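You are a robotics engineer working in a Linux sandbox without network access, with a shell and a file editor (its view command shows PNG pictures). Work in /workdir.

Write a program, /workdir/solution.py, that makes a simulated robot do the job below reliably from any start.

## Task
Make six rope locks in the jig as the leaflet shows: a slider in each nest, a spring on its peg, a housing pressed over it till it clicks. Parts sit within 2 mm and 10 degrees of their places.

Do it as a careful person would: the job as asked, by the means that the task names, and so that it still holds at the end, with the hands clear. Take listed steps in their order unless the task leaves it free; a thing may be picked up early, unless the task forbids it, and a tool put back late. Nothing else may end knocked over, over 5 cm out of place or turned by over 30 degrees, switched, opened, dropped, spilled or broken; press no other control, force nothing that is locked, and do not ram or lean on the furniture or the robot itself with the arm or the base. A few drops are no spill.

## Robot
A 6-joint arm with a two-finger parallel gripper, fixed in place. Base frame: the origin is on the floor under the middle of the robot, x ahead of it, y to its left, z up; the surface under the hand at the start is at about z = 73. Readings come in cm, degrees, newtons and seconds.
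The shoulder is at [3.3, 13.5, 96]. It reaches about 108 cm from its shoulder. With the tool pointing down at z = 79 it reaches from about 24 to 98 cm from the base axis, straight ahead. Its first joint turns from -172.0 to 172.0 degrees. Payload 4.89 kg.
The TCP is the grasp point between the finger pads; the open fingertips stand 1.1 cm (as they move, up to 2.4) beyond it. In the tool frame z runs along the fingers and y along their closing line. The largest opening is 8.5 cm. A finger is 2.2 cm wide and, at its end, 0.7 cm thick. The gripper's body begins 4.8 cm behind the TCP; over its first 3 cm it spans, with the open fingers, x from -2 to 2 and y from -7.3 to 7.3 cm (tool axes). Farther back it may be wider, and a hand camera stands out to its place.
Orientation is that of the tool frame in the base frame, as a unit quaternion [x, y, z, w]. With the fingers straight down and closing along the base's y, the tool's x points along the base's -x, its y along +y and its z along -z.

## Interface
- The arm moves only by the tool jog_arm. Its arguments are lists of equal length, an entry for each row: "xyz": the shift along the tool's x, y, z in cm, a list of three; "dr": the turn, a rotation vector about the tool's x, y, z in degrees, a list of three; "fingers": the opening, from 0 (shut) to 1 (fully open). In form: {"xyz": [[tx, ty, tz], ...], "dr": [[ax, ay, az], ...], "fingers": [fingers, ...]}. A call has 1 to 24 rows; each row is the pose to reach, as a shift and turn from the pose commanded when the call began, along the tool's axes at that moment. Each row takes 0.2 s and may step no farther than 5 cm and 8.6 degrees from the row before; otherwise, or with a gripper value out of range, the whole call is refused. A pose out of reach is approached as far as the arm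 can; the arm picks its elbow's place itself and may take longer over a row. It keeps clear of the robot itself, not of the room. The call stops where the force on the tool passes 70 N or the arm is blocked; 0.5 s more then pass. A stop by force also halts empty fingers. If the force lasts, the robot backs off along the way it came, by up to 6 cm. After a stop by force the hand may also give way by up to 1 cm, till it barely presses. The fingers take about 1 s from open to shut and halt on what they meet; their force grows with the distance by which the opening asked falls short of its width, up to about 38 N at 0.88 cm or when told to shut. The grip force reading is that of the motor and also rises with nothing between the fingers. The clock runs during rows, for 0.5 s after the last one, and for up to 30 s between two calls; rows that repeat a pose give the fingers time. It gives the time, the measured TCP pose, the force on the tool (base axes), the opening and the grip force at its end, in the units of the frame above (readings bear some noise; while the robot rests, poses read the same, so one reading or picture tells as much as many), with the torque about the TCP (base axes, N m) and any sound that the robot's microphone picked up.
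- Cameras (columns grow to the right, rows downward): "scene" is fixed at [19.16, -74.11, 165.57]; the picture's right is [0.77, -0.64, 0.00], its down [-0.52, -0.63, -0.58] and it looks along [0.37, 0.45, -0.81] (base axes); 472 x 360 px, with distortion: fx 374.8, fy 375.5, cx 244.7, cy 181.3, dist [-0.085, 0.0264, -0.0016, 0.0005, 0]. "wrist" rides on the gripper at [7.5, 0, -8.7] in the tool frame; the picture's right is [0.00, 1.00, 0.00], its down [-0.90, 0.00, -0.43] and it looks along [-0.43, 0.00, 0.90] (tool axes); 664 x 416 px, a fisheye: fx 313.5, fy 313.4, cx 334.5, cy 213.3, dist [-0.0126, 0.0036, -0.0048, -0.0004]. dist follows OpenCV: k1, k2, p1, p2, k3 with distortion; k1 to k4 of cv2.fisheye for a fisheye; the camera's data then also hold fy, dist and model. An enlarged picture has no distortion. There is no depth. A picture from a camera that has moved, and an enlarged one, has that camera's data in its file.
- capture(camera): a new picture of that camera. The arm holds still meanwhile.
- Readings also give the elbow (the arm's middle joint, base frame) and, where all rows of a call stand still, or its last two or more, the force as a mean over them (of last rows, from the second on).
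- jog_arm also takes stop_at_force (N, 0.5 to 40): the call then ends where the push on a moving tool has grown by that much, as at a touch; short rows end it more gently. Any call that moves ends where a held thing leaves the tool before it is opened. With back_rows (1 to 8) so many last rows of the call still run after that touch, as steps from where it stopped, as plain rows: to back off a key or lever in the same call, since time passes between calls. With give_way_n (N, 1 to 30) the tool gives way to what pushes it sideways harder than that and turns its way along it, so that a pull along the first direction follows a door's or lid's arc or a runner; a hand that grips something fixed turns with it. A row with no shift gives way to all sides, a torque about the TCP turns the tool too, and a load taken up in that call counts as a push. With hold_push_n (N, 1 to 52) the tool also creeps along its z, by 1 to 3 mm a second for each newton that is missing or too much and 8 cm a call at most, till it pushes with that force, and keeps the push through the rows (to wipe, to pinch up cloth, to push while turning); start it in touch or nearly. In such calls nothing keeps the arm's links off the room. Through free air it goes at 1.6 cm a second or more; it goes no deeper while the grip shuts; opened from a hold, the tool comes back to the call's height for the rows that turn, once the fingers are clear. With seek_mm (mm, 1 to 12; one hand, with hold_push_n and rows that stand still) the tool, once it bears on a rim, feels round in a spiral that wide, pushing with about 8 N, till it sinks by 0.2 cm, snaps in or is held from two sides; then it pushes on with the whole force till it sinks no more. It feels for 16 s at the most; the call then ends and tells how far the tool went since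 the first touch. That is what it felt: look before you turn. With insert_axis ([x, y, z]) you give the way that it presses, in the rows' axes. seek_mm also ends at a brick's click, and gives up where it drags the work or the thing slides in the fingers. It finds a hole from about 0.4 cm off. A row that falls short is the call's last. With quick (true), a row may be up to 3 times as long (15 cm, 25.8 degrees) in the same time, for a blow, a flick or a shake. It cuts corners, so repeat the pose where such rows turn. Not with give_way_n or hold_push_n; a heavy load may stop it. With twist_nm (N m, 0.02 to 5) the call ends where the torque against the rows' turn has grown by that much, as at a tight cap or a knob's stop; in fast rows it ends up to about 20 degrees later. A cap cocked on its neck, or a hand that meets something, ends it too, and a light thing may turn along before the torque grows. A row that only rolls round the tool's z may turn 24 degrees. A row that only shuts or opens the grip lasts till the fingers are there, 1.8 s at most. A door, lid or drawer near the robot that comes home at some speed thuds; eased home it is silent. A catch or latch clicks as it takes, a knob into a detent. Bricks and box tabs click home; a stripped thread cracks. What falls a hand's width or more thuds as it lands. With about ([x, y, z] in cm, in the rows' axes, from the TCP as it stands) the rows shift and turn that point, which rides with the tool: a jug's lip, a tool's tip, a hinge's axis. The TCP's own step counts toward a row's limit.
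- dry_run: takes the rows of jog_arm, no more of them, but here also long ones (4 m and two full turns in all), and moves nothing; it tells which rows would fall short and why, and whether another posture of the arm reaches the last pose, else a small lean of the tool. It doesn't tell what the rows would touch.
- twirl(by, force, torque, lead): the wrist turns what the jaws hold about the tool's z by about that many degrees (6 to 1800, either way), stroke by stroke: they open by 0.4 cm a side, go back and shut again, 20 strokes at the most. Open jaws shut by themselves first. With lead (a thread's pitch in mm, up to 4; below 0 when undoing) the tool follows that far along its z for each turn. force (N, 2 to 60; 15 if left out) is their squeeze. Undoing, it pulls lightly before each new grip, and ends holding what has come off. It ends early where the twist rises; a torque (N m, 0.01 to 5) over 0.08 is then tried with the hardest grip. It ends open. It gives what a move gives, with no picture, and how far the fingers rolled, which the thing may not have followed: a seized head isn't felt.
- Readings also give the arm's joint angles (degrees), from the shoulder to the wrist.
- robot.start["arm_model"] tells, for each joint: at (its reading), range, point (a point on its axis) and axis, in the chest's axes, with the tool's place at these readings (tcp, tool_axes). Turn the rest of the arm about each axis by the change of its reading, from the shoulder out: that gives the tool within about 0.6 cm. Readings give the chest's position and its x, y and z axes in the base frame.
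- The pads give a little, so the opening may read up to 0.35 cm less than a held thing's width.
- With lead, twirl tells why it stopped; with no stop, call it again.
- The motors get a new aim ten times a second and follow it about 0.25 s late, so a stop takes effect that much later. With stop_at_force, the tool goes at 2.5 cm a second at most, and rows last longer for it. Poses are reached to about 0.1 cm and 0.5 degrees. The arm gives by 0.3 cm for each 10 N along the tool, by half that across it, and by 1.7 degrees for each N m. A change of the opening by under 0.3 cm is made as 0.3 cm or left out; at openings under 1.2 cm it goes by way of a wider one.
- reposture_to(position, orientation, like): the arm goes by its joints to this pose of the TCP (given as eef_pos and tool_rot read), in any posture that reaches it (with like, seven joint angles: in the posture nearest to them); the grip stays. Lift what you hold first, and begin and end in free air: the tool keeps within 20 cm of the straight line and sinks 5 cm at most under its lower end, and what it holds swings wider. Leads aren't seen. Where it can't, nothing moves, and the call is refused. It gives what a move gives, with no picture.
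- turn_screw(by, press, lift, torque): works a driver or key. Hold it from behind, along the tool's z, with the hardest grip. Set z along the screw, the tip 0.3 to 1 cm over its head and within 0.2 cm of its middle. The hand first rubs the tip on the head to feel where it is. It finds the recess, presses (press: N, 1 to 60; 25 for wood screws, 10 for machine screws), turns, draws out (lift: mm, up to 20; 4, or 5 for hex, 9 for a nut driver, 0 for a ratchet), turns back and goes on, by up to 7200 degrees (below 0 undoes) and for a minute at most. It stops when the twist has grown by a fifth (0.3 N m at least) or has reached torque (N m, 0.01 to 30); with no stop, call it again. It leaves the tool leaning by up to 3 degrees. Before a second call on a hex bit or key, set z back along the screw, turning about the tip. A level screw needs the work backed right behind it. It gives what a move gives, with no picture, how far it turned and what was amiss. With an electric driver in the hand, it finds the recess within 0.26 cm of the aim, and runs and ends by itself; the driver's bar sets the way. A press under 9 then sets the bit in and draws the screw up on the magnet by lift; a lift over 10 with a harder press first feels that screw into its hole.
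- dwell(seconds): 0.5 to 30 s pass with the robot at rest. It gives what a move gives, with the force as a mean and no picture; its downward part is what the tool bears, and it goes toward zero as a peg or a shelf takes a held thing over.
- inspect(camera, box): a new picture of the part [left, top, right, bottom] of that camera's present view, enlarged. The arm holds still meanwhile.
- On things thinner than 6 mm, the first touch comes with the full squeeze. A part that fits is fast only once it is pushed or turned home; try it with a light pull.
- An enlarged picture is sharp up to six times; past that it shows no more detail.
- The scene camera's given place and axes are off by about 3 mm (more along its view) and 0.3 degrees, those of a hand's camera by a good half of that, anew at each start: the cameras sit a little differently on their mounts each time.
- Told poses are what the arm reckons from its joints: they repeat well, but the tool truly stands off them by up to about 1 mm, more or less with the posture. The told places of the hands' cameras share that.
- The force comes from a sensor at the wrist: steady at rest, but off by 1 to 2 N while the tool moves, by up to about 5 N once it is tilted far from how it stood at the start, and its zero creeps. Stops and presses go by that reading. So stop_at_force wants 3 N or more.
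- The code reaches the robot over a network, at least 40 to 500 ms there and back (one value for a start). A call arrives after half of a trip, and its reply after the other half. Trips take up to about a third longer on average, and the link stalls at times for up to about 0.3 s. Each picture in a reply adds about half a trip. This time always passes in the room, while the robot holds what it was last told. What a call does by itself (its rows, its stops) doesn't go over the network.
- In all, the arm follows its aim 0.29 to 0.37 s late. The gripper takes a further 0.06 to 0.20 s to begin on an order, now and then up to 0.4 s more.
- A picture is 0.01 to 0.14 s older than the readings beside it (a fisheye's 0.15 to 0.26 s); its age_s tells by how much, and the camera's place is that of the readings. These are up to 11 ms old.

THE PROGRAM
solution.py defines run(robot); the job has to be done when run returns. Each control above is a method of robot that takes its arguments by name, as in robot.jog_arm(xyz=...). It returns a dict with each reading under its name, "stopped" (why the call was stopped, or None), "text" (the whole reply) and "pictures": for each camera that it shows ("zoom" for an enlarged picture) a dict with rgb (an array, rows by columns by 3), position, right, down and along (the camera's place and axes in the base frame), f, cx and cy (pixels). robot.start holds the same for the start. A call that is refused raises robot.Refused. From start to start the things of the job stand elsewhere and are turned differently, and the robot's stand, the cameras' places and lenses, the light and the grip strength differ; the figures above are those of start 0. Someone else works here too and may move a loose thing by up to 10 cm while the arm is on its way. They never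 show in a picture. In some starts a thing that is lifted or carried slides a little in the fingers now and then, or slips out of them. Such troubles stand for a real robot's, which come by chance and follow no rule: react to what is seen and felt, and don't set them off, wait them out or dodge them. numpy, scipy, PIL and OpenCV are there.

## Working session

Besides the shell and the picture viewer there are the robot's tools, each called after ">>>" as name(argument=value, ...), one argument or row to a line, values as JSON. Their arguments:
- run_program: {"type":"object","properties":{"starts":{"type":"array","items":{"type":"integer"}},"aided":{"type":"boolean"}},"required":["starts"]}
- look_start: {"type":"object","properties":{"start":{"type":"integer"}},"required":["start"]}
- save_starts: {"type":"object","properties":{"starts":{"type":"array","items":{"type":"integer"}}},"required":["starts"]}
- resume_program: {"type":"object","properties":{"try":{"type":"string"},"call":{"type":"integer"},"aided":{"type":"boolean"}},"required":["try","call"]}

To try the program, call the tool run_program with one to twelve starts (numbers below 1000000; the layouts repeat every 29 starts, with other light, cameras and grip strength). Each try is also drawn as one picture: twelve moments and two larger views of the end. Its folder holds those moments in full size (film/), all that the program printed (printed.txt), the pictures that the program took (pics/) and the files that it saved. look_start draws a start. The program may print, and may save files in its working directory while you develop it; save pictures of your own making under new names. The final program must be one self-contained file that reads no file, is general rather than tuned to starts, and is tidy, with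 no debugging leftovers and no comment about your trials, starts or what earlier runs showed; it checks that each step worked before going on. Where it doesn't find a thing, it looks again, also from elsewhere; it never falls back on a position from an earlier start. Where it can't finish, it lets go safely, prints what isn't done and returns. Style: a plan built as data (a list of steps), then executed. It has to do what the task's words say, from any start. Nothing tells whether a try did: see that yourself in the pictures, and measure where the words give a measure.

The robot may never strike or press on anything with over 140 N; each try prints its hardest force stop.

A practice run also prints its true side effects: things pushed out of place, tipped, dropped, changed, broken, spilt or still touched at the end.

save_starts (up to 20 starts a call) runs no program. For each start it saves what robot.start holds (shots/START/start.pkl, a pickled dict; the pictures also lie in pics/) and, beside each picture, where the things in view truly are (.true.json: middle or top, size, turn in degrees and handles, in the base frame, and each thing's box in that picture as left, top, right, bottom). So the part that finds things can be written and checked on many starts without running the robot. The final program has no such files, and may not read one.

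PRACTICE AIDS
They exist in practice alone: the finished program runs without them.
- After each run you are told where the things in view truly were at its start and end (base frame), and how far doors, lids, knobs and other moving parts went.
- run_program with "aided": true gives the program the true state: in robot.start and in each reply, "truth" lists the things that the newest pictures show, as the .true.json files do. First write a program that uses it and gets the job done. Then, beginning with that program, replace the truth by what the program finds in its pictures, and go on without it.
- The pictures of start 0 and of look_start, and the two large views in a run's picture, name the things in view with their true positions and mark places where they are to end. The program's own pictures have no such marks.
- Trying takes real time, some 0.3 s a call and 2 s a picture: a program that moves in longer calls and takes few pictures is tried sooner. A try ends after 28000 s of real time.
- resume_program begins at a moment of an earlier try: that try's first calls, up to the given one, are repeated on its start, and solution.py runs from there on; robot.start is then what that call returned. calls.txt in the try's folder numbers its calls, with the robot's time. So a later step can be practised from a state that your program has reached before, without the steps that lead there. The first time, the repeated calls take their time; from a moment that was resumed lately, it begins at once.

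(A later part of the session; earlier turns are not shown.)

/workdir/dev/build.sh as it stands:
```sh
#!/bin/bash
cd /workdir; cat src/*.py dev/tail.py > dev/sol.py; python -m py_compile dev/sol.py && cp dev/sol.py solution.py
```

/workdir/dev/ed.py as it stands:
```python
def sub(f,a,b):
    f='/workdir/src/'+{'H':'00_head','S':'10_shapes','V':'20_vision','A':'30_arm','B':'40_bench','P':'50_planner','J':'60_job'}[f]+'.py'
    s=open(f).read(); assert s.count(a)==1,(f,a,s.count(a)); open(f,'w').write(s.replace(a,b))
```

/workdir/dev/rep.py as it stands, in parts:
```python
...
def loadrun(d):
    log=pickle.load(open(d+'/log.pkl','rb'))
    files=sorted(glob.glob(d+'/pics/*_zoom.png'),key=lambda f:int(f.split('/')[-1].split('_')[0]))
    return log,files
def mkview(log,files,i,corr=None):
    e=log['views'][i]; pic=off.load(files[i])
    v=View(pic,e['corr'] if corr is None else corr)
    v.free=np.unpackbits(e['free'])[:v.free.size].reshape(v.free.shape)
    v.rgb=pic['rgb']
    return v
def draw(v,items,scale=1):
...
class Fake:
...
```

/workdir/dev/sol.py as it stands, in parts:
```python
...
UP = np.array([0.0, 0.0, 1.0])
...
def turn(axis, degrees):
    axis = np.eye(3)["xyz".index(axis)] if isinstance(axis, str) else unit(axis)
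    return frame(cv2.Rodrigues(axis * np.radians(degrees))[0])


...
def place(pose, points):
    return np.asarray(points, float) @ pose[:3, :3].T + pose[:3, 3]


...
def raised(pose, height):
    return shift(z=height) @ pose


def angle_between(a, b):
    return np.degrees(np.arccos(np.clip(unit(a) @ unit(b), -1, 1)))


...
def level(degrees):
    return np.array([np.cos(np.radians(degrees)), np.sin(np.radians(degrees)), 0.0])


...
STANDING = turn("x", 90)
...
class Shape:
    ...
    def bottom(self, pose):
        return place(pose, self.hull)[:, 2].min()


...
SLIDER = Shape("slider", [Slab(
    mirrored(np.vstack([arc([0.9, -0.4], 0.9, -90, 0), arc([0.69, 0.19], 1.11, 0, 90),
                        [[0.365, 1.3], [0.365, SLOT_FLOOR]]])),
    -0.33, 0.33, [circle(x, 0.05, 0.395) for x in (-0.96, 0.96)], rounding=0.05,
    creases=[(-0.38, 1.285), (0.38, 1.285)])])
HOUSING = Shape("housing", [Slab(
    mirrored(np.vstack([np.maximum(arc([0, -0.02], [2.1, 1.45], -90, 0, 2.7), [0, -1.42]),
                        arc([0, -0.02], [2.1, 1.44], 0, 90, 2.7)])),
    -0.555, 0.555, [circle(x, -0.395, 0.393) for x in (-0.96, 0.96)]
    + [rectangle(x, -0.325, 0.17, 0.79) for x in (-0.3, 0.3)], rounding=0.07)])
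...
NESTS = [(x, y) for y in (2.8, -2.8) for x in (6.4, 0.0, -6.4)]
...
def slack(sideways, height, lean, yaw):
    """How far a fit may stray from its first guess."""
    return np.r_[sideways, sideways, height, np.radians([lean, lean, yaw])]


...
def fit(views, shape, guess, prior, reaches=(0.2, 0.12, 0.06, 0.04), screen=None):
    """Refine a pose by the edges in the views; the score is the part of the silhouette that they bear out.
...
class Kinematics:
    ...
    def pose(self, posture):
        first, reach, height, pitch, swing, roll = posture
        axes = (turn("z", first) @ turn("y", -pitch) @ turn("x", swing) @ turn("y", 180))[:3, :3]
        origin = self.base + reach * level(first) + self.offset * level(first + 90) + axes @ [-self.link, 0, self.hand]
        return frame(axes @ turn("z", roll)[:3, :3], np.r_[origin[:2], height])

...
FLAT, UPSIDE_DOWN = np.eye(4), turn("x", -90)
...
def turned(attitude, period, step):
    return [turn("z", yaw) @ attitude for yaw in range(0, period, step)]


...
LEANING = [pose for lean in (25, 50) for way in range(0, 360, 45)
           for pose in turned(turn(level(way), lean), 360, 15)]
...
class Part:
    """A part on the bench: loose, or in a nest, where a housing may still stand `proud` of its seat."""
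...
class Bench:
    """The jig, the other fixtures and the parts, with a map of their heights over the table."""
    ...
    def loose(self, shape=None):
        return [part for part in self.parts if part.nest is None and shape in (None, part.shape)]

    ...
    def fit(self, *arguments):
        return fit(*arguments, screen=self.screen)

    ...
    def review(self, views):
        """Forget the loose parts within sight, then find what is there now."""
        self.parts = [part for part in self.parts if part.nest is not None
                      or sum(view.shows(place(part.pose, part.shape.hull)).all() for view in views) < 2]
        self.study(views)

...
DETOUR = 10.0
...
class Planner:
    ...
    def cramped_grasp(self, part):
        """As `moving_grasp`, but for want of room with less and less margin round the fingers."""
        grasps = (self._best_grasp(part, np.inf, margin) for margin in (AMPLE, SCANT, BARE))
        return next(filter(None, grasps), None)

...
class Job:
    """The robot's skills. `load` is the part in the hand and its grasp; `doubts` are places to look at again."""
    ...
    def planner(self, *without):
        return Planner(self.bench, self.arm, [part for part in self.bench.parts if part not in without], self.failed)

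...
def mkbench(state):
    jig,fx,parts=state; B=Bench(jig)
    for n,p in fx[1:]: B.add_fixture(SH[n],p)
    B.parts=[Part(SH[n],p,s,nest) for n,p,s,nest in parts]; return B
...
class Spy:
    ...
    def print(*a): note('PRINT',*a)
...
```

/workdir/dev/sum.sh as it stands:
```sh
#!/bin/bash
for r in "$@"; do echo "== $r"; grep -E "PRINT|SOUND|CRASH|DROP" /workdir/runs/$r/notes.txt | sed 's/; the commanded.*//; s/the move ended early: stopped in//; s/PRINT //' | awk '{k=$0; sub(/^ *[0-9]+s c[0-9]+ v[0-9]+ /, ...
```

>>> run_program(
  starts=[58,59,60,61,62],
  aided=true,
)

```text
start 58: the program ran to its end; ended at 1041 s after 498 calls; force stops 0; side effects: none; picture: runs/034_start58/film.png
truly, at the start (base frame, cm): rope lock slider middle [65.4, -39.1, 73.3], turned -71.0 degrees; rope lock slider middle [67.9, -48.6, 74.3], turned -104.0 degrees; rope lock spring middle [43.2, -59.1, 74.0], turned 8.0 degrees; rope lock slider middle [55.3, -25.9, 75.3], turned -32.0 degrees; rope lock slider middle [54.4, -32.7, 75.3], turned 2.0 degrees; rope lock spring middle [49.2, -60.4, 74.0], turned -168.0 degrees; rope lock slider middle [60.6, -16.9, 75.3], turned -102.0 degrees; rope lock slider middle [59.8, -45.4, 75.5], turned 61.0 degrees; rope lock housing middle [58.5, -9.7, 74.8], turned 71.0 degrees; rope lock housing middle [47.1, -13.5, 73.6], turned 71.0 degrees; rope lock housing middle [40.6, -17.8, 73.6], turned -11.0 degrees; rope lock housing middle [68.7, -34.8, 73.6], turned 121.0 degrees; rope lock housing middle [59.7, 9.0, 73.6], turned 39.0 degrees; rope lock housing middle [47.3, -26.2, 73.6], turned -141.0 degrees; slider rack middle [58.0, -51.5, 73.9], turned -90.0 degrees; housing rack middle [61.3, -5.9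, 73.9], turned -89.0 degrees
truly, at the end (base frame, cm): rope lock slider middle [55.2, -22.7, 75.3], turned -90.0 degrees; rope lock spring middle [55.2, -22.7, 76.4], turned -113.0 degrees; rope lock slider middle [60.8, -22.7, 75.3], turned -90.0 degrees; rope lock spring middle [60.8, -22.7, 76.4], turned -40.0 degrees; rope lock housing middle [55.2, -22.7, 76.3], turned 90.0 degrees; rope lock housing middle [55.2, -29.1, 76.3], turned -90.0 degrees; rope lock housing middle [60.8, -29.1, 76.3], turned 90.0 degrees; rope lock housing middle [55.2, -35.5, 76.3], turned 90.0 degrees; rope lock housing middle [60.8, -22.7, 76.3], turned 90.0 degrees; rope lock housing middle [60.8, -35.4, 76.3], turned 90.0 degrees; slider rack middle [58.0, -51.5, 73.9], turned -90.0 degrees; housing rack middle [61.3, -5.9, 73.9], turned -89.0 degrees; rope lock leaflet middle [83.7, -29.4, 86.3], turned -90.0 degrees; spring rack middle [58.0, -64.0, 73.9], turned -90.0 degrees
394 MB; 1 setbacks;  845s c498 v109 PRINT Six rope locks are assembled.

start 59: the program ran to its end; ended at 1073 s after 500 calls; force stops 0; side effects: none; picture: runs/034_start59/film.png
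truly, at the start (base frame, cm): rope lock slider middle [63.2, -25.2, 75.3], turned -122.0 degrees; rope lock slider middle [46.9, -55.8, 74.3], turned 7.0 degrees; rope lock slider middle [74.8, -33.8, 74.3], turned -58.0 degrees; rope lock slider middle [60.8, -32.4, 75.3], turned -178.0 degrees; rope lock slider middle [50.3, -52.3, 74.3], turned -40.0 degrees; rope lock slider middle [60.4, -56.4, 75.5], turned 94.0 degrees; rope lock housing middle [48.5, -30.1, 73.6], turned 25.0 degrees; rope lock housing middle [68.3, 2.4, 73.6], turned -92.0 degrees; rope lock housing middle [63.2, 9.9, 73.6], turned -90.0 degrees; rope lock housing middle [72.5, -18.2, 73.6], turned -145.0 degrees; rope lock housing middle [39.4, -24.1, 73.6], turned 83.0 degrees; rope lock housing middle [76.5, -3.8, 73.6], turned 41.0 degrees
truly, at the end (base frame, cm): rope lock spring middle [65.7, -22.7, 76.4], turned 71.0 degrees; rope lock slider middle [60.2, -22.5, 75.3], turned 90.0 degrees; rope lock spring middle [60.2, -22.5, 76.4], turned -27.0 degrees; rope lock slider middle [65.8, -22.7, 75.3], turned 90.0 degrees; rope lock housing middle [65.8, -35.4, 76.3], turned 90.0 degrees; rope lock housing middle [60.2, -22.6, 76.3], turned 90.0 degrees; rope lock housing middle [65.8, -22.7, 76.3], turned -90.0 degrees; rope lock housing middle [60.2, -35.4, 76.3], turned 90.0 degrees; rope lock housing middle [65.8, -29.0, 76.3], turned -90.0 degrees; rope lock housing middle [60.2, -29.0, 76.3], turned -90.0 degrees; housing rack middle [63.0, -6.5, 73.9], turned -90.0 degrees; slider rack middle [63.4, -51.7, 73.9], turned -98.0 degrees; rope lock leaflet middle [90.7, -30.1, 86.3], turned -91.0 degrees; spring rack middle [62.5, -63.8, 73.9], turned -90.0 degrees
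389 MB; 0 setbacks;  841s c500 v107 PRINT Six rope locks are assembled.

start 60: the program ran to its end; ended at 1410 s after 597 calls; force stops 0; side effects: none; picture: runs/034_start60/film.png
truly, at the start (base frame, cm): rope lock slider middle [60.1, -22.8, 73.3], turned -14.0 degrees; rope lock spring middle [55.3, -48.8, 74.0], turned -112.0 degrees; rope lock slider middle [54.9, -59.1, 74.3], turned 60.0 degrees; rope lock spring middle [67.8, -68.9, 74.0], turned 88.0 degrees; rope lock slider middle [60.3, -26.5, 74.3], turned 1.0 degrees; rope lock spring middle [50.4, -46.5, 74.0], turned 150.0 degrees; rope lock slider middle [54.6, -72.1, 74.3], turned 15.0 degrees; rope lock slider middle [68.1, -42.6, 73.6], turned 3.0 degrees; rope lock slider middle [50.8, -61.3, 74.3], turned 95.0 degrees; rope lock housing middle [59.8, 9.3, 73.6], turned 135.0 degrees; rope lock housing middle [54.9, -20.9, 73.6], turned 104.0 degrees; rope lock housing middle [67.5, -22.5, 74.6], turned 88.0 degrees; rope lock housing middle [54.4, -14.2, 73.6], turned 139.0 degrees; rope lock housing middle [55.7, -29.7, 73.6], turned -95.0 degrees; rope lock housing middle [73.3, 8.1, 73.6], turned 110.0 degrees; housing rack middle [68.0, -6.5, 73.9], turned -90.0 degrees
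truly, at the end (base frame, cm): rope lock spring middle [70.8, -22.7, 76.4], turned 150.0 degrees; rope lock slider middle [70.8, -22.7, 75.3], turned 90.0 degrees; rope lock spring middle [65.2, -22.6, 76.4], turned 174.0 degrees; rope lock slider middle [65.2, -22.6, 75.3], turned 90.0 degrees; rope lock slider middle [70.8, -29.1, 75.3], turned 90.0 degrees; rope lock housing middle [65.2, -22.6, 76.3], turned -90.0 degrees; rope lock housing middle [70.8, -29.1, 76.3], turned -90.0 degrees; rope lock housing middle [65.2, -35.4, 76.3], turned 90.0 degrees; rope lock housing middle [70.8, -22.7, 76.3], turned -90.0 degrees; rope lock housing middle [70.8, -35.4, 76.3], turned 90.0 degrees; rope lock housing middle [65.2, -29.0, 76.3], turned 90.0 degrees; rope lock leaflet middle [90.9, -30.3, 86.3], turned -85.0 degrees; slider rack middle [66.9, -50.7, 73.9], turned -85.0 degrees; housing rack middle [68.0, -6.5, 73.9], turned -90.0 degrees; spring rack middle [68.0, -64.0, 73.9], turned -90.0 degrees
408 MB; 5 setbacks; 1048s c597 v131 PRINT Six rope locks are assembled.

start 61: the program ran to its end; ended at 1752 s after 812 calls; force stops 0; side effects: none; picture: runs/034_start61/film.png
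truly, at the start (base frame, cm): rope lock slider middle [109.1, 1.7, 74.3], turned 109.0 degrees; rope lock slider middle [66.1, 14.9, 74.3], turned -135.0 degrees; rope lock slider middle [72.9, 40.5, 74.3], turned 103.0 degrees; rope lock slider middle [68.9, 6.6, 74.3], turned -119.0 degrees; rope lock slider middle [109.9, 6.8, 74.3], turned -98.0 degrees; rope lock slider middle [90.4, 2.5, 75.5], turned 152.0 degrees; rope lock housing middle [44.2, 18.9, 73.6], turned 97.0 degrees; rope lock housing middle [70.0, 12.8, 73.6], turned -47.0 degrees; rope lock housing middle [82.8, 31.1, 73.6], turned 100.0 degrees; rope lock housing middle [41.5, 37.5, 73.6], turned -67.0 degrees; rope lock housing middle [78.7, 26.7, 74.3], turned 101.0 degrees; rope lock housing middle [63.8, 32.5, 74.6], turned -38.0 degrees; housing rack middle [56.2, 40.0, 73.9], turned -45.0 degrees
truly, at the end (base frame, cm): rope lock spring middle [65.6, 26.6, 76.4], turned -86.0 degrees; rope lock spring middle [69.6, 30.5, 76.4], turned 34.0 degrees; rope lock slider middle [69.6, 30.5, 75.3], turned -44.0 degrees; rope lock slider middle [65.6, 26.6, 75.3], turned 135.0 degrees; rope lock housing middle [74.7, 17.5, 76.3], turned 136.0 degrees; rope lock housing middle [74.1, 26.0, 76.3], turned 135.0 degrees; rope lock housing middle [65.6, 26.6, 76.3], turned 135.0 degrees; rope lock housing middle [70.2, 22.0, 76.3], turned 136.0 degrees; rope lock housing middle [69.6, 30.5, 76.3], turned -44.0 degrees; rope lock housing middle [78.6, 21.5, 76.3], turned -45.0 degrees; housing rack middle [56.2, 40.0, 73.9], turned -45.0 degrees; slider rack middle [88.4, 6.7, 73.9], turned -48.0 degrees; rope lock leaflet middle [91.1, 43.0, 86.3], turned -45.0 degrees; spring rack middle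 [96.9, -0.7, 73.9], turned -45.0 degrees
472 MB; 8 setbacks; 1346s c812 v244 PRINT Six rope locks are assembled.

start 62: the program ran to its end; ended at 1218 s after 520 calls; force stops 0; side effects: none; picture: runs/034_start62/film.png
truly, at the start (base frame, cm): rope lock slider middle [47.1, -50.7, 74.3], turned -96.0 degrees; rope lock spring middle [73.6, -63.5, 74.0], turned 108.0 degrees; rope lock slider middle [46.1, -61.9, 74.3], turned 40.0 degrees; rope lock slider middle [66.6, -47.5, 74.3], turned 83.0 degrees; rope lock spring middle [66.6, -65.5, 74.0], turned 156.0 degrees; rope lock slider middle [67.4, -39.3, 74.3], turned 160.0 degrees; rope lock spring middle [43.9, -55.0, 74.0], turned -78.0 degrees; rope lock slider middle [59.1, -43.8, 75.3], turned -20.0 degrees; rope lock spring middle [71.6, -63.8, 74.0], turned 31.0 degrees; rope lock slider middle [75.3, -57.0, 74.3], turned 178.0 degrees; rope lock housing middle [58.3, -31.1, 74.6], turned -133.0 degrees; rope lock housing middle [45.7, -28.3, 73.6], turned 149.0 degrees; rope lock housing middle [38.8, -19.9, 73.6], turned -144.0 degrees; rope lock housing middle [58.1, -37.5, 74.6], turned -127.0 degrees; rope lock housing middle [70.4, 1.8, 73.6], turned -15.0 degrees; rope lock housing middle [69.9, -31.5, 73.6], turned 6.0 degrees
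truly, at the end (base frame, cm): rope lock spring middle [55.3, -27.7, 76.4], turned 100.0 degrees; rope lock spring middle [60.8, -27.6, 76.4], turned 157.0 degrees; rope lock slider middle [60.8, -27.7, 75.3], turned -90.0 degrees; rope lock slider middle [55.2, -27.7, 75.3], turned 90.0 degrees; rope lock housing middle [60.8, -34.0, 76.3], turned -90.0 degrees; rope lock housing middle [55.2, -40.5, 76.3], turned -90.0 degrees; rope lock housing middle [55.2, -27.7, 76.3], turned -90.0 degrees; rope lock housing middle [60.8, -40.3, 76.3], turned -90.0 degrees; rope lock housing middle [60.8, -27.7, 76.3], turned -90.0 degrees; rope lock housing middle [55.2, -34.1, 76.3], turned 90.0 degrees; housing rack middle [58.0, -11.5, 73.9], turned -90.0 degrees; slider rack middle [58.0, -56.5, 73.9], turned -90.0 degrees; rope lock leaflet middle [84.2, -32.3, 86.3], turned -90.0 degrees; spring rack middle [58.0, -69.0, 73.9], turned -90.0 degrees
401 MB; 1 setbacks;  920s c520 v110 PRINT Six rope locks are assembled.
```

```bash
cd /workdir/dev && N=20 bash sum.sh 034_start{58,59,60,61,62}
```

```text
== 034_start58
 728s c423 v91 fit housing 5:  row 7: the held thing left the tool
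 845s c498 v109 Six rope locks are assembled.
== 034_start59
 841s c500 v107 Six rope locks are assembled.
== 034_start60
 182s c63 v18 fit slider 1:  row 6: the held thing left the tool
 288s c132 v39 fit slider 4: the slider is not as it was seen before
 420s c209 v53 fit slider 6: the slider is not as it was seen before
      x1 more
 683s c377 v89 fit spring 6:  row 8: the held thing left the tool
1048s c597 v131 Six rope locks are assembled.
== 034_start61
 172s c53 v17 clear the jig:  row 19: the held thing left the tool
 225s c82 v22 clear the jig: the housing is not as it was seen before
 307s c139 v37 fit slider 4:  row 10: the held thing left the tool
 356s c169 v44 fit slider 4: the slider has slid in the fingers
 367s c174 v44 fit slider 4:  row 16: the held thing left the tool
 483s c248 v59 fit slider 6: there is no way to take the slider
 651s c353 v110 fit slider 6: no loose slider is in sight
 860s c497 v164 fit spring 6: no loose slider is in sight
1346s c812 v244 Six rope locks are assembled.
== 034_start62
 585s c319 v74 fit housing 2: the housing is not as it was seen before
 920s c520 v110 Six rope locks are assembled.
```

```bash
cd /workdir/dev && cat > q.py <<'EOF'
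from rep import *
log,files=loadrun('/workdir/runs/034_start61')
b=mkbench(log['views'][-1]['state']); last={}
for c,ts in log['truth']:
    for x in ts:
        if x['name']=='rope lock slider' and c>130:
            k=tuple(np.round(np.array(x['centre'])/1.0).astype(int))
            if abs(x['centre'][2]-75.3)<.1 and min(np.hypot(*(place(b.to_jig,x['centre'])[:2]-n)) for n in NESTS)<.4: continue
            last.setdefault(k,[x,[]])[1].append(c)
for k,(x,cs) in last.items():
    if len(cs)>1: print(x['centre'],x['yaw'],x['tilt'],place(b.to_jig,x['centre']),cs[0],cs[-1],len(cs))
EOF
python q.py; awk '{c=substr($2,2)+0} (c>=160 && c<=262) || c>=690' ../runs/034_start61/notes.txt | grep -vE "coil|read|verify|seat" | cut -c1-110
```

```text
[109.1, 1.7, 74.3] 109.0 0 [42.02 10.12  1.26] 131 188 58
[109.9, 6.8, 74.3] -98.0 0 [39.   14.3   1.26] 131 151 21
[90.4, 2.5, 75.5] 152.0 0 [28.16 -2.47  2.46] 131 136 6
[81.3, 11.2, 74.9] 134.0 73 [15.57 -2.68  1.86] 139 714 576
[72.9, 2.1, 77.3] 87.0 0 [ 16.   -15.06   4.26] 154 238 7
[72.9, 2.2, 75.0] 87.0 0 [ 15.93 -14.99   1.96] 155 229 3
[72.9, 2.1, 74.3] 87.0 0 [ 16.   -15.06   1.26] 156 237 27
[76.8, 15.5, 79.6] -45.0 0 [ 9.35 -2.79  6.56] 166 167 2
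[74.6, 17.6, 79.6] -45.0 0 [ 6.31 -2.84  6.56] 168 204 4
[47.9, 33.1, 73.4] -54.0 90 [-23.57 -10.6    0.35] 174 214 41
[76.7, 15.4, 80.0] 135.0 0 [ 9.35 -2.93  6.96] 201 202 2
[72.9, 2.1, 76.4] -45.0 90 [ 16.   -15.06   3.36] 216 227 2
[72.9, 2.1, 73.3] -45.0 90 [ 16.   -15.06   0.26] 218 226 9
[72.3, 20.0, 79.9] -44.0 0 [ 2.99 -2.75  6.86] 240 241 2
[70.1, 22.1, 79.9] -44.0 0 [-0.05 -2.81  6.85] 242 243 2
[61.5, 13.5, 74.3] 165.0 1 [ -0.12 -14.97   1.26] 718 725 8
[67.7, 24.5, 79.9] 136.0 1 [-3.45 -2.79  6.85] 727 728 2
[65.6, 26.5, 79.9] 136.0 1 [-6.35 -2.84  6.85] 729 730 2
 342s c160 v42 refit slider 0.88 1.00 0.06
 346s c163 v42 grip slider 0.65 0.66 [-0.03 -0.04 -0.02]
 356s c169 v44 hold slider 0.71 0.82 [0.27 -0.03 -0.00]
 356s c169 v44 PRINT fit slider 4: the slider has slid in the fingers
 363s c173 v44 set slider 0.56
 367s c174 v44 PRINT fit slider 4: the move ended early: stopped in row 16: the held thing left the tool; the 
 386s c185 v49 refit slider 0.89 1.00 0.11
 389s c188 v49 grip slider 3.60 3.60 [-0.01 0.01 0.00]
 396s c192 v49 set slider 0.01
 400s c196 v50 refit slider 0.91 1.00 0.13
 403s c199 v50 grip slider 0.68 0.66 [0.05 0.01 -0.01]
 411s c204 v52 hold slider 0.95 0.95 [0.01 -0.03 -0.00]
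 415s c206 v52 ins slider 0.00 0.00 -0.00 [0.00 -0.04] [0.10 1.20 3.70]
 418s c209 v53 step fit slider 5
 426s c211 v54 refit slider 0.93 1.00 0.07
 431s c214 v54 grip slider 3.60 3.60 [-0.00 0.01 -0.00]
 438s c218 v54 set slider 0.02
 445s c223 v55 refit slider 0.92 1.00 0.09
 448s c226 v55 grip slider 3.57 3.60 [0.03 -0.01 0.04]
 456s c230 v55 set slider 0.04
 461s c234 v56 refit slider 0.94 1.00 0.05
 464s c237 v56 grip slider 0.68 0.66 [0.02 -0.03 -0.07]
 475s c243 v58 hold slider 0.87 0.88 [-0.05 -0.04 -0.00]
 480s c245 v58 ins slider 0.00 0.00 -0.05 [0.04 -0.03] [-0.60 0.00 3.20]
 483s c248 v59 step fit slider 6
 483s c248 v59 PRINT fit slider 6: there is no way to take the slider
1199s c711 v223 refit slider 0.92 1.00 0.14
1202s c714 v223 grip slider 0.65 0.66 [-0.04 0.02 0.07]
1212s c718 v223 set slider 0.13
1216s c722 v224 refit slider 0.94 1.00 0.12
1220s c725 v224 grip slider 0.68 0.66 [-0.07 0.01 -0.00]
1227s c730 v226 hold slider 0.94 0.94 [-0.03 -0.04 -0.00]
1232s c732 v226 ins slider 0.00 0.00 -0.00 [-0.02 -0.02] [0.10 3.10 3.10]
1239s c737 v228 refit spring 0.91 1.00 0.02
1243s c740 v228 grip spring 0.61 0.59 [0.04 0.08 -0.06]
1253s c744 v228 set spring -0.01
1257s c748 v229 refit spring 0.90 1.00 0.04
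1259s c751 v229 grip spring 0.61 0.60 [-0.05 -0.05 -0.00]
1267s c756 v231 hold spring 0.57 0.58 [-0.05 -0.05 -0.00]
1272s c758 v231 ins spring 0.00 0.00 -0.06 [0.03 -0.00] [-0.80 0.80 0.50]
1277s c763 v233 refit housing 0.95 1.00 0.08
1281s c766 v233 grip housing 4.15 4.20 [-0.05 0.02 -0.09]
1290s c770 v233 set housing 0.02
1294s c774 v234 refit housing 0.95 1.00 0.11
1298s c777 v234 grip housing 4.15 4.20 [-0.01 -0.01 0.01]
1308s c781 v234 set housing -0.02
1313s c785 v235 refit housing 0.97 1.00 0.03
1316s c788 v235 grip housing 1.12 1.11 [0.03 0.02 0.02]
1323s c793 v237 hold housing 0.83 0.83 [-0.01 0.00 -0.00]
1329s c795 v237 ins housing 0.00 0.00 0.15 [0.04 -0.00] [-1.60 1.00 4.80]
1334s c799 v237 press 22.00 -0.01 True
1338s c803 v238 step check the locks
1345s c810 v244 step complete lock 1
1345s c810 v244 step complete lock 2
1345s c810 v244 step complete lock 3
1345s c810 v244 step complete lock 4
1345s c810 v244 step complete lock 5
1345s c810 v244 step complete lock 6
1346s c812 v244 PRINT Six rope locks are assembled.
```

```bash
cd /workdir/dev && cat > q.py <<'EOF'
from rep import *
import sol
log,files=loadrun('/workdir/runs/034_start61'); T=np.array([81.3,11.2,74.9])
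prev=None
for i,w in enumerate(log['views']):
    cur=[(s,p[:3,3].round(2).tolist(),p[:3,2].round(2).tolist(),round(float(sc),2)) for s,p,sc,n in w['state'][2] if np.linalg.norm(p[:3,3]-T)<3]
    if cur!=prev: print(i,cur)
    prev=cur
V=[mkview(log,files,i) for i in (60,61)]; b=mkbench(log['views'][60]['state'])
P=[p for s,p,sc,n in log['views'][223]['state'][2] if np.linalg.norm(p[:3,3]-T)<1][0]
oc=Bench._consider
def c(self,part,least,view,masks): print('  cons',part.shape.name,round(part.score,2),part.centre); oc(self,part,least,view,masks)
Bench._consider=c
op=Bench._propped
def pr(self,eye,shape,pose): r=op(self,eye,shape,pose); print('   propped',shape.name,pose[:3,3],pose[:3,2],r); return r
Bench._propped=pr
b.review(V)
print(b.fit(V,SLIDER,P,slack(1,.2,10,8)).score)
cv2.imwrite('o.png',np.hstack([cv2.resize(draw(v,[(SLIDER,P)]+b.fixtures[3:4],1),(664,664)) for v in V]))
EOF
python q.py
```

```text
0 []
40 [('slider', [81.48, 11.16, 74.84], [-0.72, -0.7, 0.0], 0.62)]
62 []
223 [('slider', [81.41, 11.2, 75.0], [-0.72, -0.7, -0.0], 0.77)]
224 []
   propped slider [81.33 11.15 75.07] [-0.67 -0.74  0.02] True
   propped slider [81.17 11.54 74.83] [-0.59 -0.8  -0.07] True
   propped slider [81.26 11.31 75.15] [-0.64 -0.75 -0.15] True
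   propped slider [81.31 11.23 75.26] [-0.66 -0.73 -0.17] True
   propped slider [81.41 11.13 74.69] [-0.71 -0.7   0.01] True
   propped slider [81.03 11.39 74.9 ] [-0.69 -0.72 -0.02] True
  cons slider 0.36 [81.17 11.54 74.83]
  cons slider 0.0 [0. 0. 0.]
   propped slider [81.35 11.15 75.25] [0.57 0.49 0.66] True
   propped slider [81.35 11.15 75.25] [0.57 0.49 0.66] True
   propped slider [81.4  11.1  75.21] [0.56 0.51 0.66] True
   propped slider [81.5  11.19 74.83] [0.55 0.5  0.67] True
   propped slider [81.19 10.95 74.95] [0.66 0.57 0.49] True
   propped slider [80.74 10.57 75.65] [0.71 0.71 0.08] True
   propped slider [81.59 11.11 75.21] [0.64 0.75 0.16] True
   propped slider [81.15 10.84 75.87] [0.63 0.68 0.37] True
   propped slider [81.51 10.88 75.16] [ 0.7   0.71 -0.01] False
   propped slider [81.69 10.94 75.19] [0.73 0.67 0.15] False
  cons slider 0.4 [81.59 11.11 75.21]
  cons spring 0.83 [75.04  7.3  74.1 ]
  cons spring 0.33 [80.58 11.97 74.1 ]
  cons spring 0.3 [81.08 10.98 74.1 ]
  cons spring 0.3 [81.08 10.98 74.1 ]
  cons spring 0.21 [81.89  9.94 75.3 ]
  cons spring 0.29 [81.08 10.98 74.1 ]
  cons spring 0.34 [80.58 11.97 74.1 ]
  cons spring 0.34 [80.67 12.3  74.1 ]
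  cons spring 0.22 [81.23 11.38 74.1 ]
  cons spring 0.34 [80.67 12.3  74.1 ]
  cons spring 0.32 [80.54 12.05 74.1 ]
  cons spring 0.25 [81.2 11.4 74.1]
  cons spring 0.32 [80.54 12.05 74.1 ]
  cons spring 0.22 [81.87  9.91 75.1 ]
0.8363586569658744
```

View /workdir/dev/o.png

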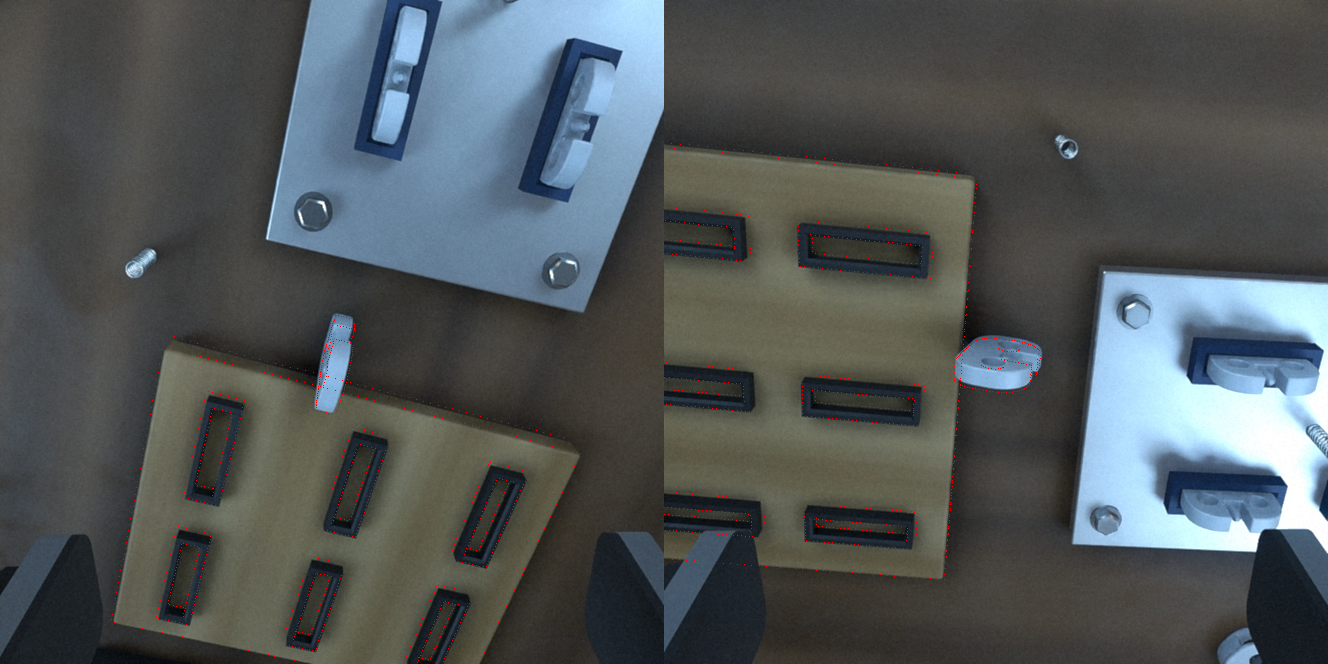

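```bash
cd /workdir/dev && cat > e.py <<'EOF'
from ed import sub
sub('B','''           for pose in turned(turn(level(way), lean), 360, 15)]
''','''           for pose in turned(turn(level(way), lean), 360, 15)]
LEANING += [pose for roll in range(30, 180, 30) for pose in turned(STANDING @ turn("z", roll), 360, 12)]
''')
EOF
python e.py && bash build.sh && cat > q.py <<'EOF'
from rep import *
import sol
log,files=loadrun('/workdir/runs/034_start61'); T=np.array([81.3,11.2,74.9])
job=Job(Fake(61))
for ids in ((38,39),(60,61),(62,63,64,65,66)):
    V=[mkview(log,files,i) for i in ids]; job.bench=b=mkbench(log['views'][62]['state']); t=time.time()
    b.review(V)
    for p in b.loose():
        if np.linalg.norm(p.centre-T)<3:
            g=job.planner(p).cramped_grasp(p)
            print(ids,p.shape.name,round(p.score,2),p.centre,p.pose[2,:3],round(time.time()-t),g and (round(g.width,2),g.attitude[2,1]))
P=[p for s,p,sc,n in log['views'][59]['state'][2] if np.linalg.norm(p[:3,3]-T)<1][0]; print(P[2,:3])
P0=[p for s,p,sc,n in log['views'][223]['state'][2] if np.linalg.norm(p[:3,3]-T)<1][0]; print(P0[2,:3])
job.bench=b=mkbench(log['views'][62]['state'])
for shape in (SLIDER,HOUSING):
  out=[]
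  for roll in range(0,360,30):
    Q=P0@turn('z',roll); Q=raised(Q,b.table-shape.bottom(Q)); p=Part(shape,Q); g=job.planner().cramped_grasp(p)
    out.append((round(angle_between(Q[:3,1],UP)),g and (round(float(g.width),1),round(g.attitude[2,1]))))
  print(out)
EOF
python q.py
```

```text
(38, 39) slider 0.79 [81.4  11.24 74.88] [0.95 0.31 0.  ] 3 (np.float64(0.66), np.float64(1.0))
(60, 61) slider 0.78 [81.32 11.17 74.92] [0.95 0.31 0.  ] 3 (np.float64(0.66), np.float64(1.0))
(62, 63, 64, 65, 66) slider 0.83 [81.27 11.26 74.97] [0.95 0.3  0.  ] 6 (np.float64(0.66), np.float64(1.0))
[-0.95 -0.31  0.  ]
[ 0.95  0.3  -0.  ]
[(72, (0.7, 1)), (102, (2.6, 0)), (132, None), (162, None), (168, (3.6, 0)), (138, None), (108, None), (78, (0.7, 1)), (48, (0.7, 1)), (18, (0.7, 1)), (12, (0.7, 1)), (42, (0.7, 1))]
[(72, (1.1, 1)), (102, (2.8, 0)), (132, None), (162, None), (168, (4.2, 0)), (138, None), (108, None), (78, (1.1, 1)), (48, (1.1, 1)), (18, (1.1, 1)), (12, (1.1, 1)), (42, (1.1, 1))]
```

```bash
cd /workdir/dev && cat > e.py <<'EOF'
from ed import sub
sub('P','''        for (line, pose, cost), side in''','''        endings += [(UPSIDE_DOWN, 2 * DETOUR)] if -0.999 < part.pose[2, 1] < -0.1 else []
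        for (line, pose, cost), side in''')
sub('P','''        follow_up = self.top_grasp if upright else self.raising_grasp
''','''        follow_up = self.top_grasp if upright else self.moving_grasp if attitude is UPSIDE_DOWN else self.raising_grasp
''')
EOF
python e.py && bash build.sh && python q.py | tail -2
```

```text
[(72, (0.7, 1)), (102, (2.6, 0)), (132, (0.7, -1)), (162, (0.7, -1)), (168, (0.7, -1)), (138, (0.7, -1)), (108, (0.7, -1)), (78, (0.7, 1)), (48, (0.7, 1)), (18, (0.7, 1)), (12, (0.7, 1)), (42, (0.7, 1))]
[(72, (1.1, 1)), (102, (2.8, 0)), (132, (1.1, -1)), (162, (1.1, -1)), (168, (1.1, -1)), (138, (1.1, -1)), (108, (1.1, -1)), (78, (1.1, 1)), (48, (1.1, 1)), (18, (1.1, 1)), (12, (1.1, 1)), (42, (1.1, 1))]
```

>>> run_program(
  starts=[63,64,65,66,67],
  aided=true,
)

```text
start 63: the program ran to its end; ended at 1147 s after 533 calls; force stops 0; side effects: none; picture: runs/035_start63/film.png
truly, at the start (base frame, cm): rope lock slider middle [51.8, -25.0, 74.3], turned 113.0 degrees; rope lock slider middle [70.5, -35.0, 73.3], turned -116.0 degrees; rope lock slider middle [79.2, -69.6, 74.3], turned 98.0 degrees; rope lock slider middle [46.3, -28.4, 74.3], turned -13.0 degrees; rope lock slider middle [75.3, -41.1, 74.3], turned 160.0 degrees; rope lock spring middle [50.5, -67.9, 74.0], turned 42.0 degrees; rope lock slider middle [78.1, -53.5, 74.3], turned -35.0 degrees; rope lock housing middle [44.7, -21.3, 73.6], turned -80.0 degrees; rope lock housing middle [43.7, -0.5, 73.6], turned -136.0 degrees; rope lock housing middle [59.8, 4.5, 73.6], turned 25.0 degrees; rope lock housing middle [75.9, -33.5, 73.6], turned 47.0 degrees; rope lock housing middle [62.4, -20.2, 74.6], turned -83.0 degrees; rope lock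 housing middle [45.1, -11.6, 73.6], turned -8.0 degrees; slider rack middle [63.0, -51.5, 73.9], turned -90.0 degrees; housing rack middle [63.0, -6.5, 73.9], turned -90.0 degrees
truly, at the end (base frame, cm): rope lock spring middle [65.8, -22.6, 76.4], turned 98.0 degrees; rope lock slider middle [60.2, -22.6, 75.3], turned 90.0 degrees; rope lock slider middle [65.8, -22.7, 75.3], turned -90.0 degrees; rope lock spring middle [60.2, -22.6, 76.4], turned 22.0 degrees; rope lock housing middle [60.2, -29.1, 76.3], turned -90.0 degrees; rope lock housing middle [60.2, -22.6, 76.3], turned -90.0 degrees; rope lock housing middle [65.8, -22.7, 76.3], turned 90.0 degrees; rope lock housing middle [60.2, -35.4, 76.3], turned -90.0 degrees; rope lock housing middle [65.8, -35.5, 76.3], turned 90.0 degrees; rope lock housing middle [65.8, -28.9, 76.3], turned -90.0 degrees; housing rack middle [63.0, -6.5, 73.9], turned -90.0 degrees; slider rack middle [63.0, -51.5, 73.9], turned -90.0 degrees; rope lock leaflet middle [89.7, -26.2, 86.3], turned -90.0 degrees; spring rack middle [63.0, -64.0, 73.9], turned -90.0 degrees
388 MB; 1 setbacks;  893s c533 v113 PRINT Six rope locks are assembled.

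start 64: the program ran to its end; ended at 1219 s after 516 calls; force stops 0; side effects: none; picture: runs/035_start64/film.png
truly, at the start (base frame, cm): rope lock slider middle [78.4, -40.4, 74.3], turned -159.0 degrees; rope lock spring middle [56.0, -43.2, 74.0], turned -176.0 degrees; rope lock slider middle [76.4, -45.4, 74.3], turned 175.0 degrees; rope lock slider middle [80.5, -32.3, 74.3], turned -106.0 degrees; rope lock spring middle [64.3, -69.3, 74.0], turned -125.0 degrees; rope lock slider middle [69.0, -29.4, 75.3], turned 75.0 degrees; rope lock slider middle [53.8, -60.5, 74.3], turned 124.0 degrees; rope lock slider middle [69.0, -73.2, 74.3], turned 88.0 degrees; rope lock housing middle [49.6, -32.1, 73.6], turned -47.0 degrees; rope lock housing middle [53.5, -39.8, 73.6], turned 5.0 degrees; rope lock housing middle [72.1, 6.9, 73.6], turned 80.0 degrees; rope lock housing middle [80.9, -20.5, 73.6], turned 112.0 degrees; rope lock housing middle [59.2, -19.8, 73.6], turned 59.0 degrees; rope lock housing middle [52.0, -5.3, 73.6], turned 107.0 degrees; housing rack middle [68.0, -6.5, 73.9], turned -90.0 degrees
truly, at the end (base frame, cm): rope lock spring middle [65.2, -22.5, 76.4], turned -131.0 degrees; rope lock slider middle [70.8, -22.7, 75.3], turned -90.0 degrees; rope lock spring middle [70.9, -22.7, 76.4], turned 2.0 degrees; rope lock slider middle [65.2, -22.6, 75.3], turned 90.0 degrees; rope lock housing middle [70.8, -22.6, 76.3], turned -90.0 degrees; rope lock housing middle [70.8, -35.4, 76.3], turned -90.0 degrees; rope lock housing middle [65.2, -22.6, 76.3], turned 90.0 degrees; rope lock housing middle [65.2, -29.0, 76.3], turned -90.0 degrees; rope lock housing middle [70.8, -29.1, 76.3], turned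 -90.0 degrees; rope lock housing middle [65.2, -35.5, 76.3], turned 90.0 degrees; housing rack middle [68.0, -6.5, 73.9], turned -90.0 degrees; slider rack middle [67.4, -53.0, 73.9], turned -88.0 degrees; rope lock leaflet middle [95.7, -30.4, 86.3], turned -91.0 degrees; spring rack middle [69.6, -64.0, 73.9], turned -89.0 degrees
405 MB; 3 setbacks;  922s c516 v117 PRINT Six rope locks are assembled.

start 65: the program ran to its end; ended at 1151 s after 515 calls; force stops 0; side effects: none; picture: runs/035_start65/film.png
truly, at the start (base frame, cm): rope lock slider middle [74.9, -11.2, 74.3], turned -7.0 degrees; rope lock slider middle [80.8, 7.5, 75.3], turned -43.0 degrees; rope lock slider middle [73.8, 1.5, 74.3], turned 65.0 degrees; rope lock spring middle [71.2, 17.0, 75.0], turned 54.0 degrees; rope lock slider middle [64.9, 3.4, 74.3], turned 99.0 degrees; rope lock slider middle [110.4, -12.5, 74.3], turned -151.0 degrees; rope lock slider middle [100.0, -23.9, 74.3], turned 55.0 degrees; rope lock housing middle [51.2, 17.3, 73.6], turned 129.0 degrees; rope lock housing middle [69.9, 46.6, 73.6], turned 76.0 degrees; rope lock housing middle [76.3, 27.4, 73.6], turned -128.0 degrees; rope lock housing middle [59.2, 45.0, 73.6], turned -38.0 degrees; rope lock housing middle [72.0, 35.1, 73.6], turned -124.0 degrees; rope lock housing middle [85.8, 14.2, 73.6], turned -14.0 degrees; housing rack middle [59.7, 29.4, 73.9], turned -45.0 degrees; slider rack middle [91.6, -2.4, 73.9], turned -45.0 degrees
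truly, at the end (base frame, cm): rope lock spring middle [73.1, 20.0, 76.4], turned -143.0 degrees; rope lock slider middle [73.1, 20.0, 75.3], turned -45.0 degrees; rope lock spring middle [69.2, 16.1, 76.4], turned 114.0 degrees; rope lock slider middle [69.2, 16.0, 75.3], turned 135.0 degrees; rope lock housing middle [73.1, 20.0, 76.3], turned 135.0 degrees; rope lock housing middle [69.2, 16.0, 76.3], turned 135.0 degrees; rope lock housing middle [82.2, 10.9, 76.3], turned -45.0 degrees; rope lock housing middle [73.7, 11.5, 76.3], turned 135.0 degrees; rope lock housing middle [77.7, 15.4, 76.3], turned 135.0 degrees; rope lock housing middle [78.2, 7.0, 76.3], turned -45.0 degrees; housing rack middle [59.7, 29.4, 73.9], turned -45.0 degrees; slider rack middle [91.6, -2.4, 73.9], turned -45.0 degrees; rope lock leaflet middle [96.2, 31.2, 86.3], turned -43.0 degrees; spring rack middle [99.8, -12.4, 73.9], turned -44.0 degrees
398 MB; 0 setbacks;  874s c515 v108 PRINT Six rope locks are assembled.

start 66: the program ran to its end; ended at 1080 s after 506 calls; force stops 0; side effects: none; picture: runs/035_start66/film.png
truly, at the start (base frame, cm): rope lock slider middle [66.1, -39.4, 75.3], turned 31.0 degrees; rope lock slider middle [54.4, -50.5, 74.3], turned -15.0 degrees; rope lock spring middle [72.1, -37.1, 75.0], turned 74.0 degrees; rope lock slider middle [59.9, -55.6, 75.5], turned 72.0 degrees; rope lock spring middle [58.2, -47.4, 74.0], turned 10.0 degrees; rope lock slider middle [78.3, -41.6, 74.3], turned 106.0 degrees; rope lock spring middle [62.3, -72.8, 74.0], turned -97.0 degrees; rope lock slider middle [82.7, -48.4, 74.3], turned 92.0 degrees; rope lock spring middle [79.9, -60.2, 74.0], turned -180.0 degrees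; rope lock slider middle [73.3, -25.5, 75.3], turned 134.0 degrees; rope lock spring middle [79.8, -45.7, 74.0], turned 43.0 degrees; rope lock housing middle [58.7, -7.0, 74.4], turned -91.0 degrees; rope lock housing middle [48.7, -12.1, 73.6], turned 54.0 degrees; rope lock housing middle [67.6, -27.1, 74.6], turned -101.0 degrees; rope lock housing middle [78.3, -30.4, 73.6], turned 54.0 degrees; rope lock housing middle [56.1, -28.9, 73.6], turned -89.0 degrees
truly, at the end (base frame, cm): rope lock slider middle [65.2, -22.6, 75.3], turned 90.0 degrees; rope lock spring middle [70.8, -22.7, 76.4], turned 12.0 degrees; rope lock spring middle [65.1, -22.7, 76.4], turned -90.0 degrees; rope lock slider middle [70.8, -22.7, 75.3], turned 90.0 degrees; rope lock housing middle [65.2, -29.0, 76.3], turned -90.0 degrees; rope lock housing middle [65.2, -22.6, 76.3], turned 90.0 degrees; rope lock housing middle [70.8, -29.1, 76.3], turned -90.0 degrees; rope lock housing middle [65.2, -35.5, 76.3], turned -90.0 degrees; rope lock housing middle [70.8, -35.4, 76.3], turned 90.0 degrees; rope lock housing middle [70.8, -22.7, 76.3], turned -90.0 degrees; housing rack middle [67.6, -7.3, 73.9], turned -92.0 degrees; slider rack middle [68.0, -51.5, 73.9], turned -90.0 degrees; rope lock leaflet middle [95.8, -26.3, 86.3], turned -88.0 degrees; spring rack middle [68.0, -64.0, 73.9], turned -90.0 degrees
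407 MB; 0 setbacks;  872s c506 v108 PRINT Six rope locks are assembled.

start 67: the program ran to its end; ended at 1090 s after 480 calls; force stops 0; side effects: none; picture: runs/035_start67/film.png
truly, at the start (base frame, cm): rope lock slider middle [55.2, -34.4, 74.3], turned 100.0 degrees; rope lock spring middle [47.8, -60.5, 74.0], turned -142.0 degrees; rope lock slider middle [68.6, -32.0, 75.3], turned -141.0 degrees; rope lock slider middle [50.2, -68.1, 74.3], turned -94.0 degrees; rope lock slider middle [51.1, -46.6, 74.3], turned 73.0 degrees; rope lock slider middle [54.1, -26.0, 74.3], turned -41.0 degrees; rope lock slider middle [50.3, -37.6, 74.3], turned -154.0 degrees; rope lock housing middle [42.6, -21.3, 73.6], turned -71.0 degrees; rope lock housing middle [72.9, -17.5, 73.6], turned 133.0 degrees; rope lock housing middle [61.0, 7.5, 73.6], turned -69.0 degrees; rope lock housing middle [74.3, -10.3, 73.6], turned -112.0 degrees; rope lock housing middle [73.6, -24.5, 73.6], turned -113.0 degrees; rope lock housing middle [46.2, -30.9, 73.6], turned -109.0 degrees; slider rack middle [63.0, -51.5, 73.9], turned -90.0 degrees
truly, at the end (base frame, cm): rope lock spring middle [65.8, -22.7, 76.4], turned -139.0 degrees; rope lock slider middle [65.8, -22.7, 75.3], turned 90.0 degrees; rope lock slider middle [60.2, -22.6, 75.3], turned -90.0 degrees; rope lock spring middle [60.2, -22.6, 76.4], turned 29.0 degrees; rope lock housing middle [65.8, -22.7, 76.3], turned 90.0 degrees; rope lock housing middle [60.2, -22.6, 76.3], turned -90.0 degrees; rope lock housing middle [60.2, -35.4, 76.3], turned 90.0 degrees; rope lock housing middle [65.8, -29.1, 76.3], turned 91.0 degrees; rope lock housing middle [60.2, -29.0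, 76.3], turned 90.0 degrees; rope lock housing middle [65.8, -35.4, 76.3], turned -90.0 degrees; housing rack middle [63.0, -6.5, 73.9], turned -90.0 degrees; slider rack middle [63.0, -51.5, 73.9], turned -90.0 degrees; rope lock leaflet middle [89.1, -28.5, 86.3], turned -88.0 degrees; spring rack middle [63.0, -64.0, 73.9], turned -90.0 degrees
409 MB; 1 setbacks;  826s c480 v108 PRINT Six rope locks are assembled.
```

```bash
cd /workdir/dev && N=20 bash sum.sh 035_start{63,64,65,66,67}
```

```text
== 035_start63
 120s c36 v16 clear the jig: the housing is not as it was seen before
 893s c533 v113 Six rope locks are assembled.
== 035_start64
 443s c237 v61 fit spring 5:  row 5: the held thing left the tool
 841s c464 v101 fit housing 6:  row 17: the held thing left the tool
 853s c471 v104 fit housing 6: the housing is not as it was seen before
 922s c516 v117 Six rope locks are assembled.
== 035_start65
 874s c515 v108 Six rope locks are assembled.
== 035_start66
 872s c506 v108 Six rope locks are assembled.
== 035_start67
 741s c424 v94 fit housing 6: the housing is not as it was seen before
 826s c480 v108 Six rope locks are assembled.
```

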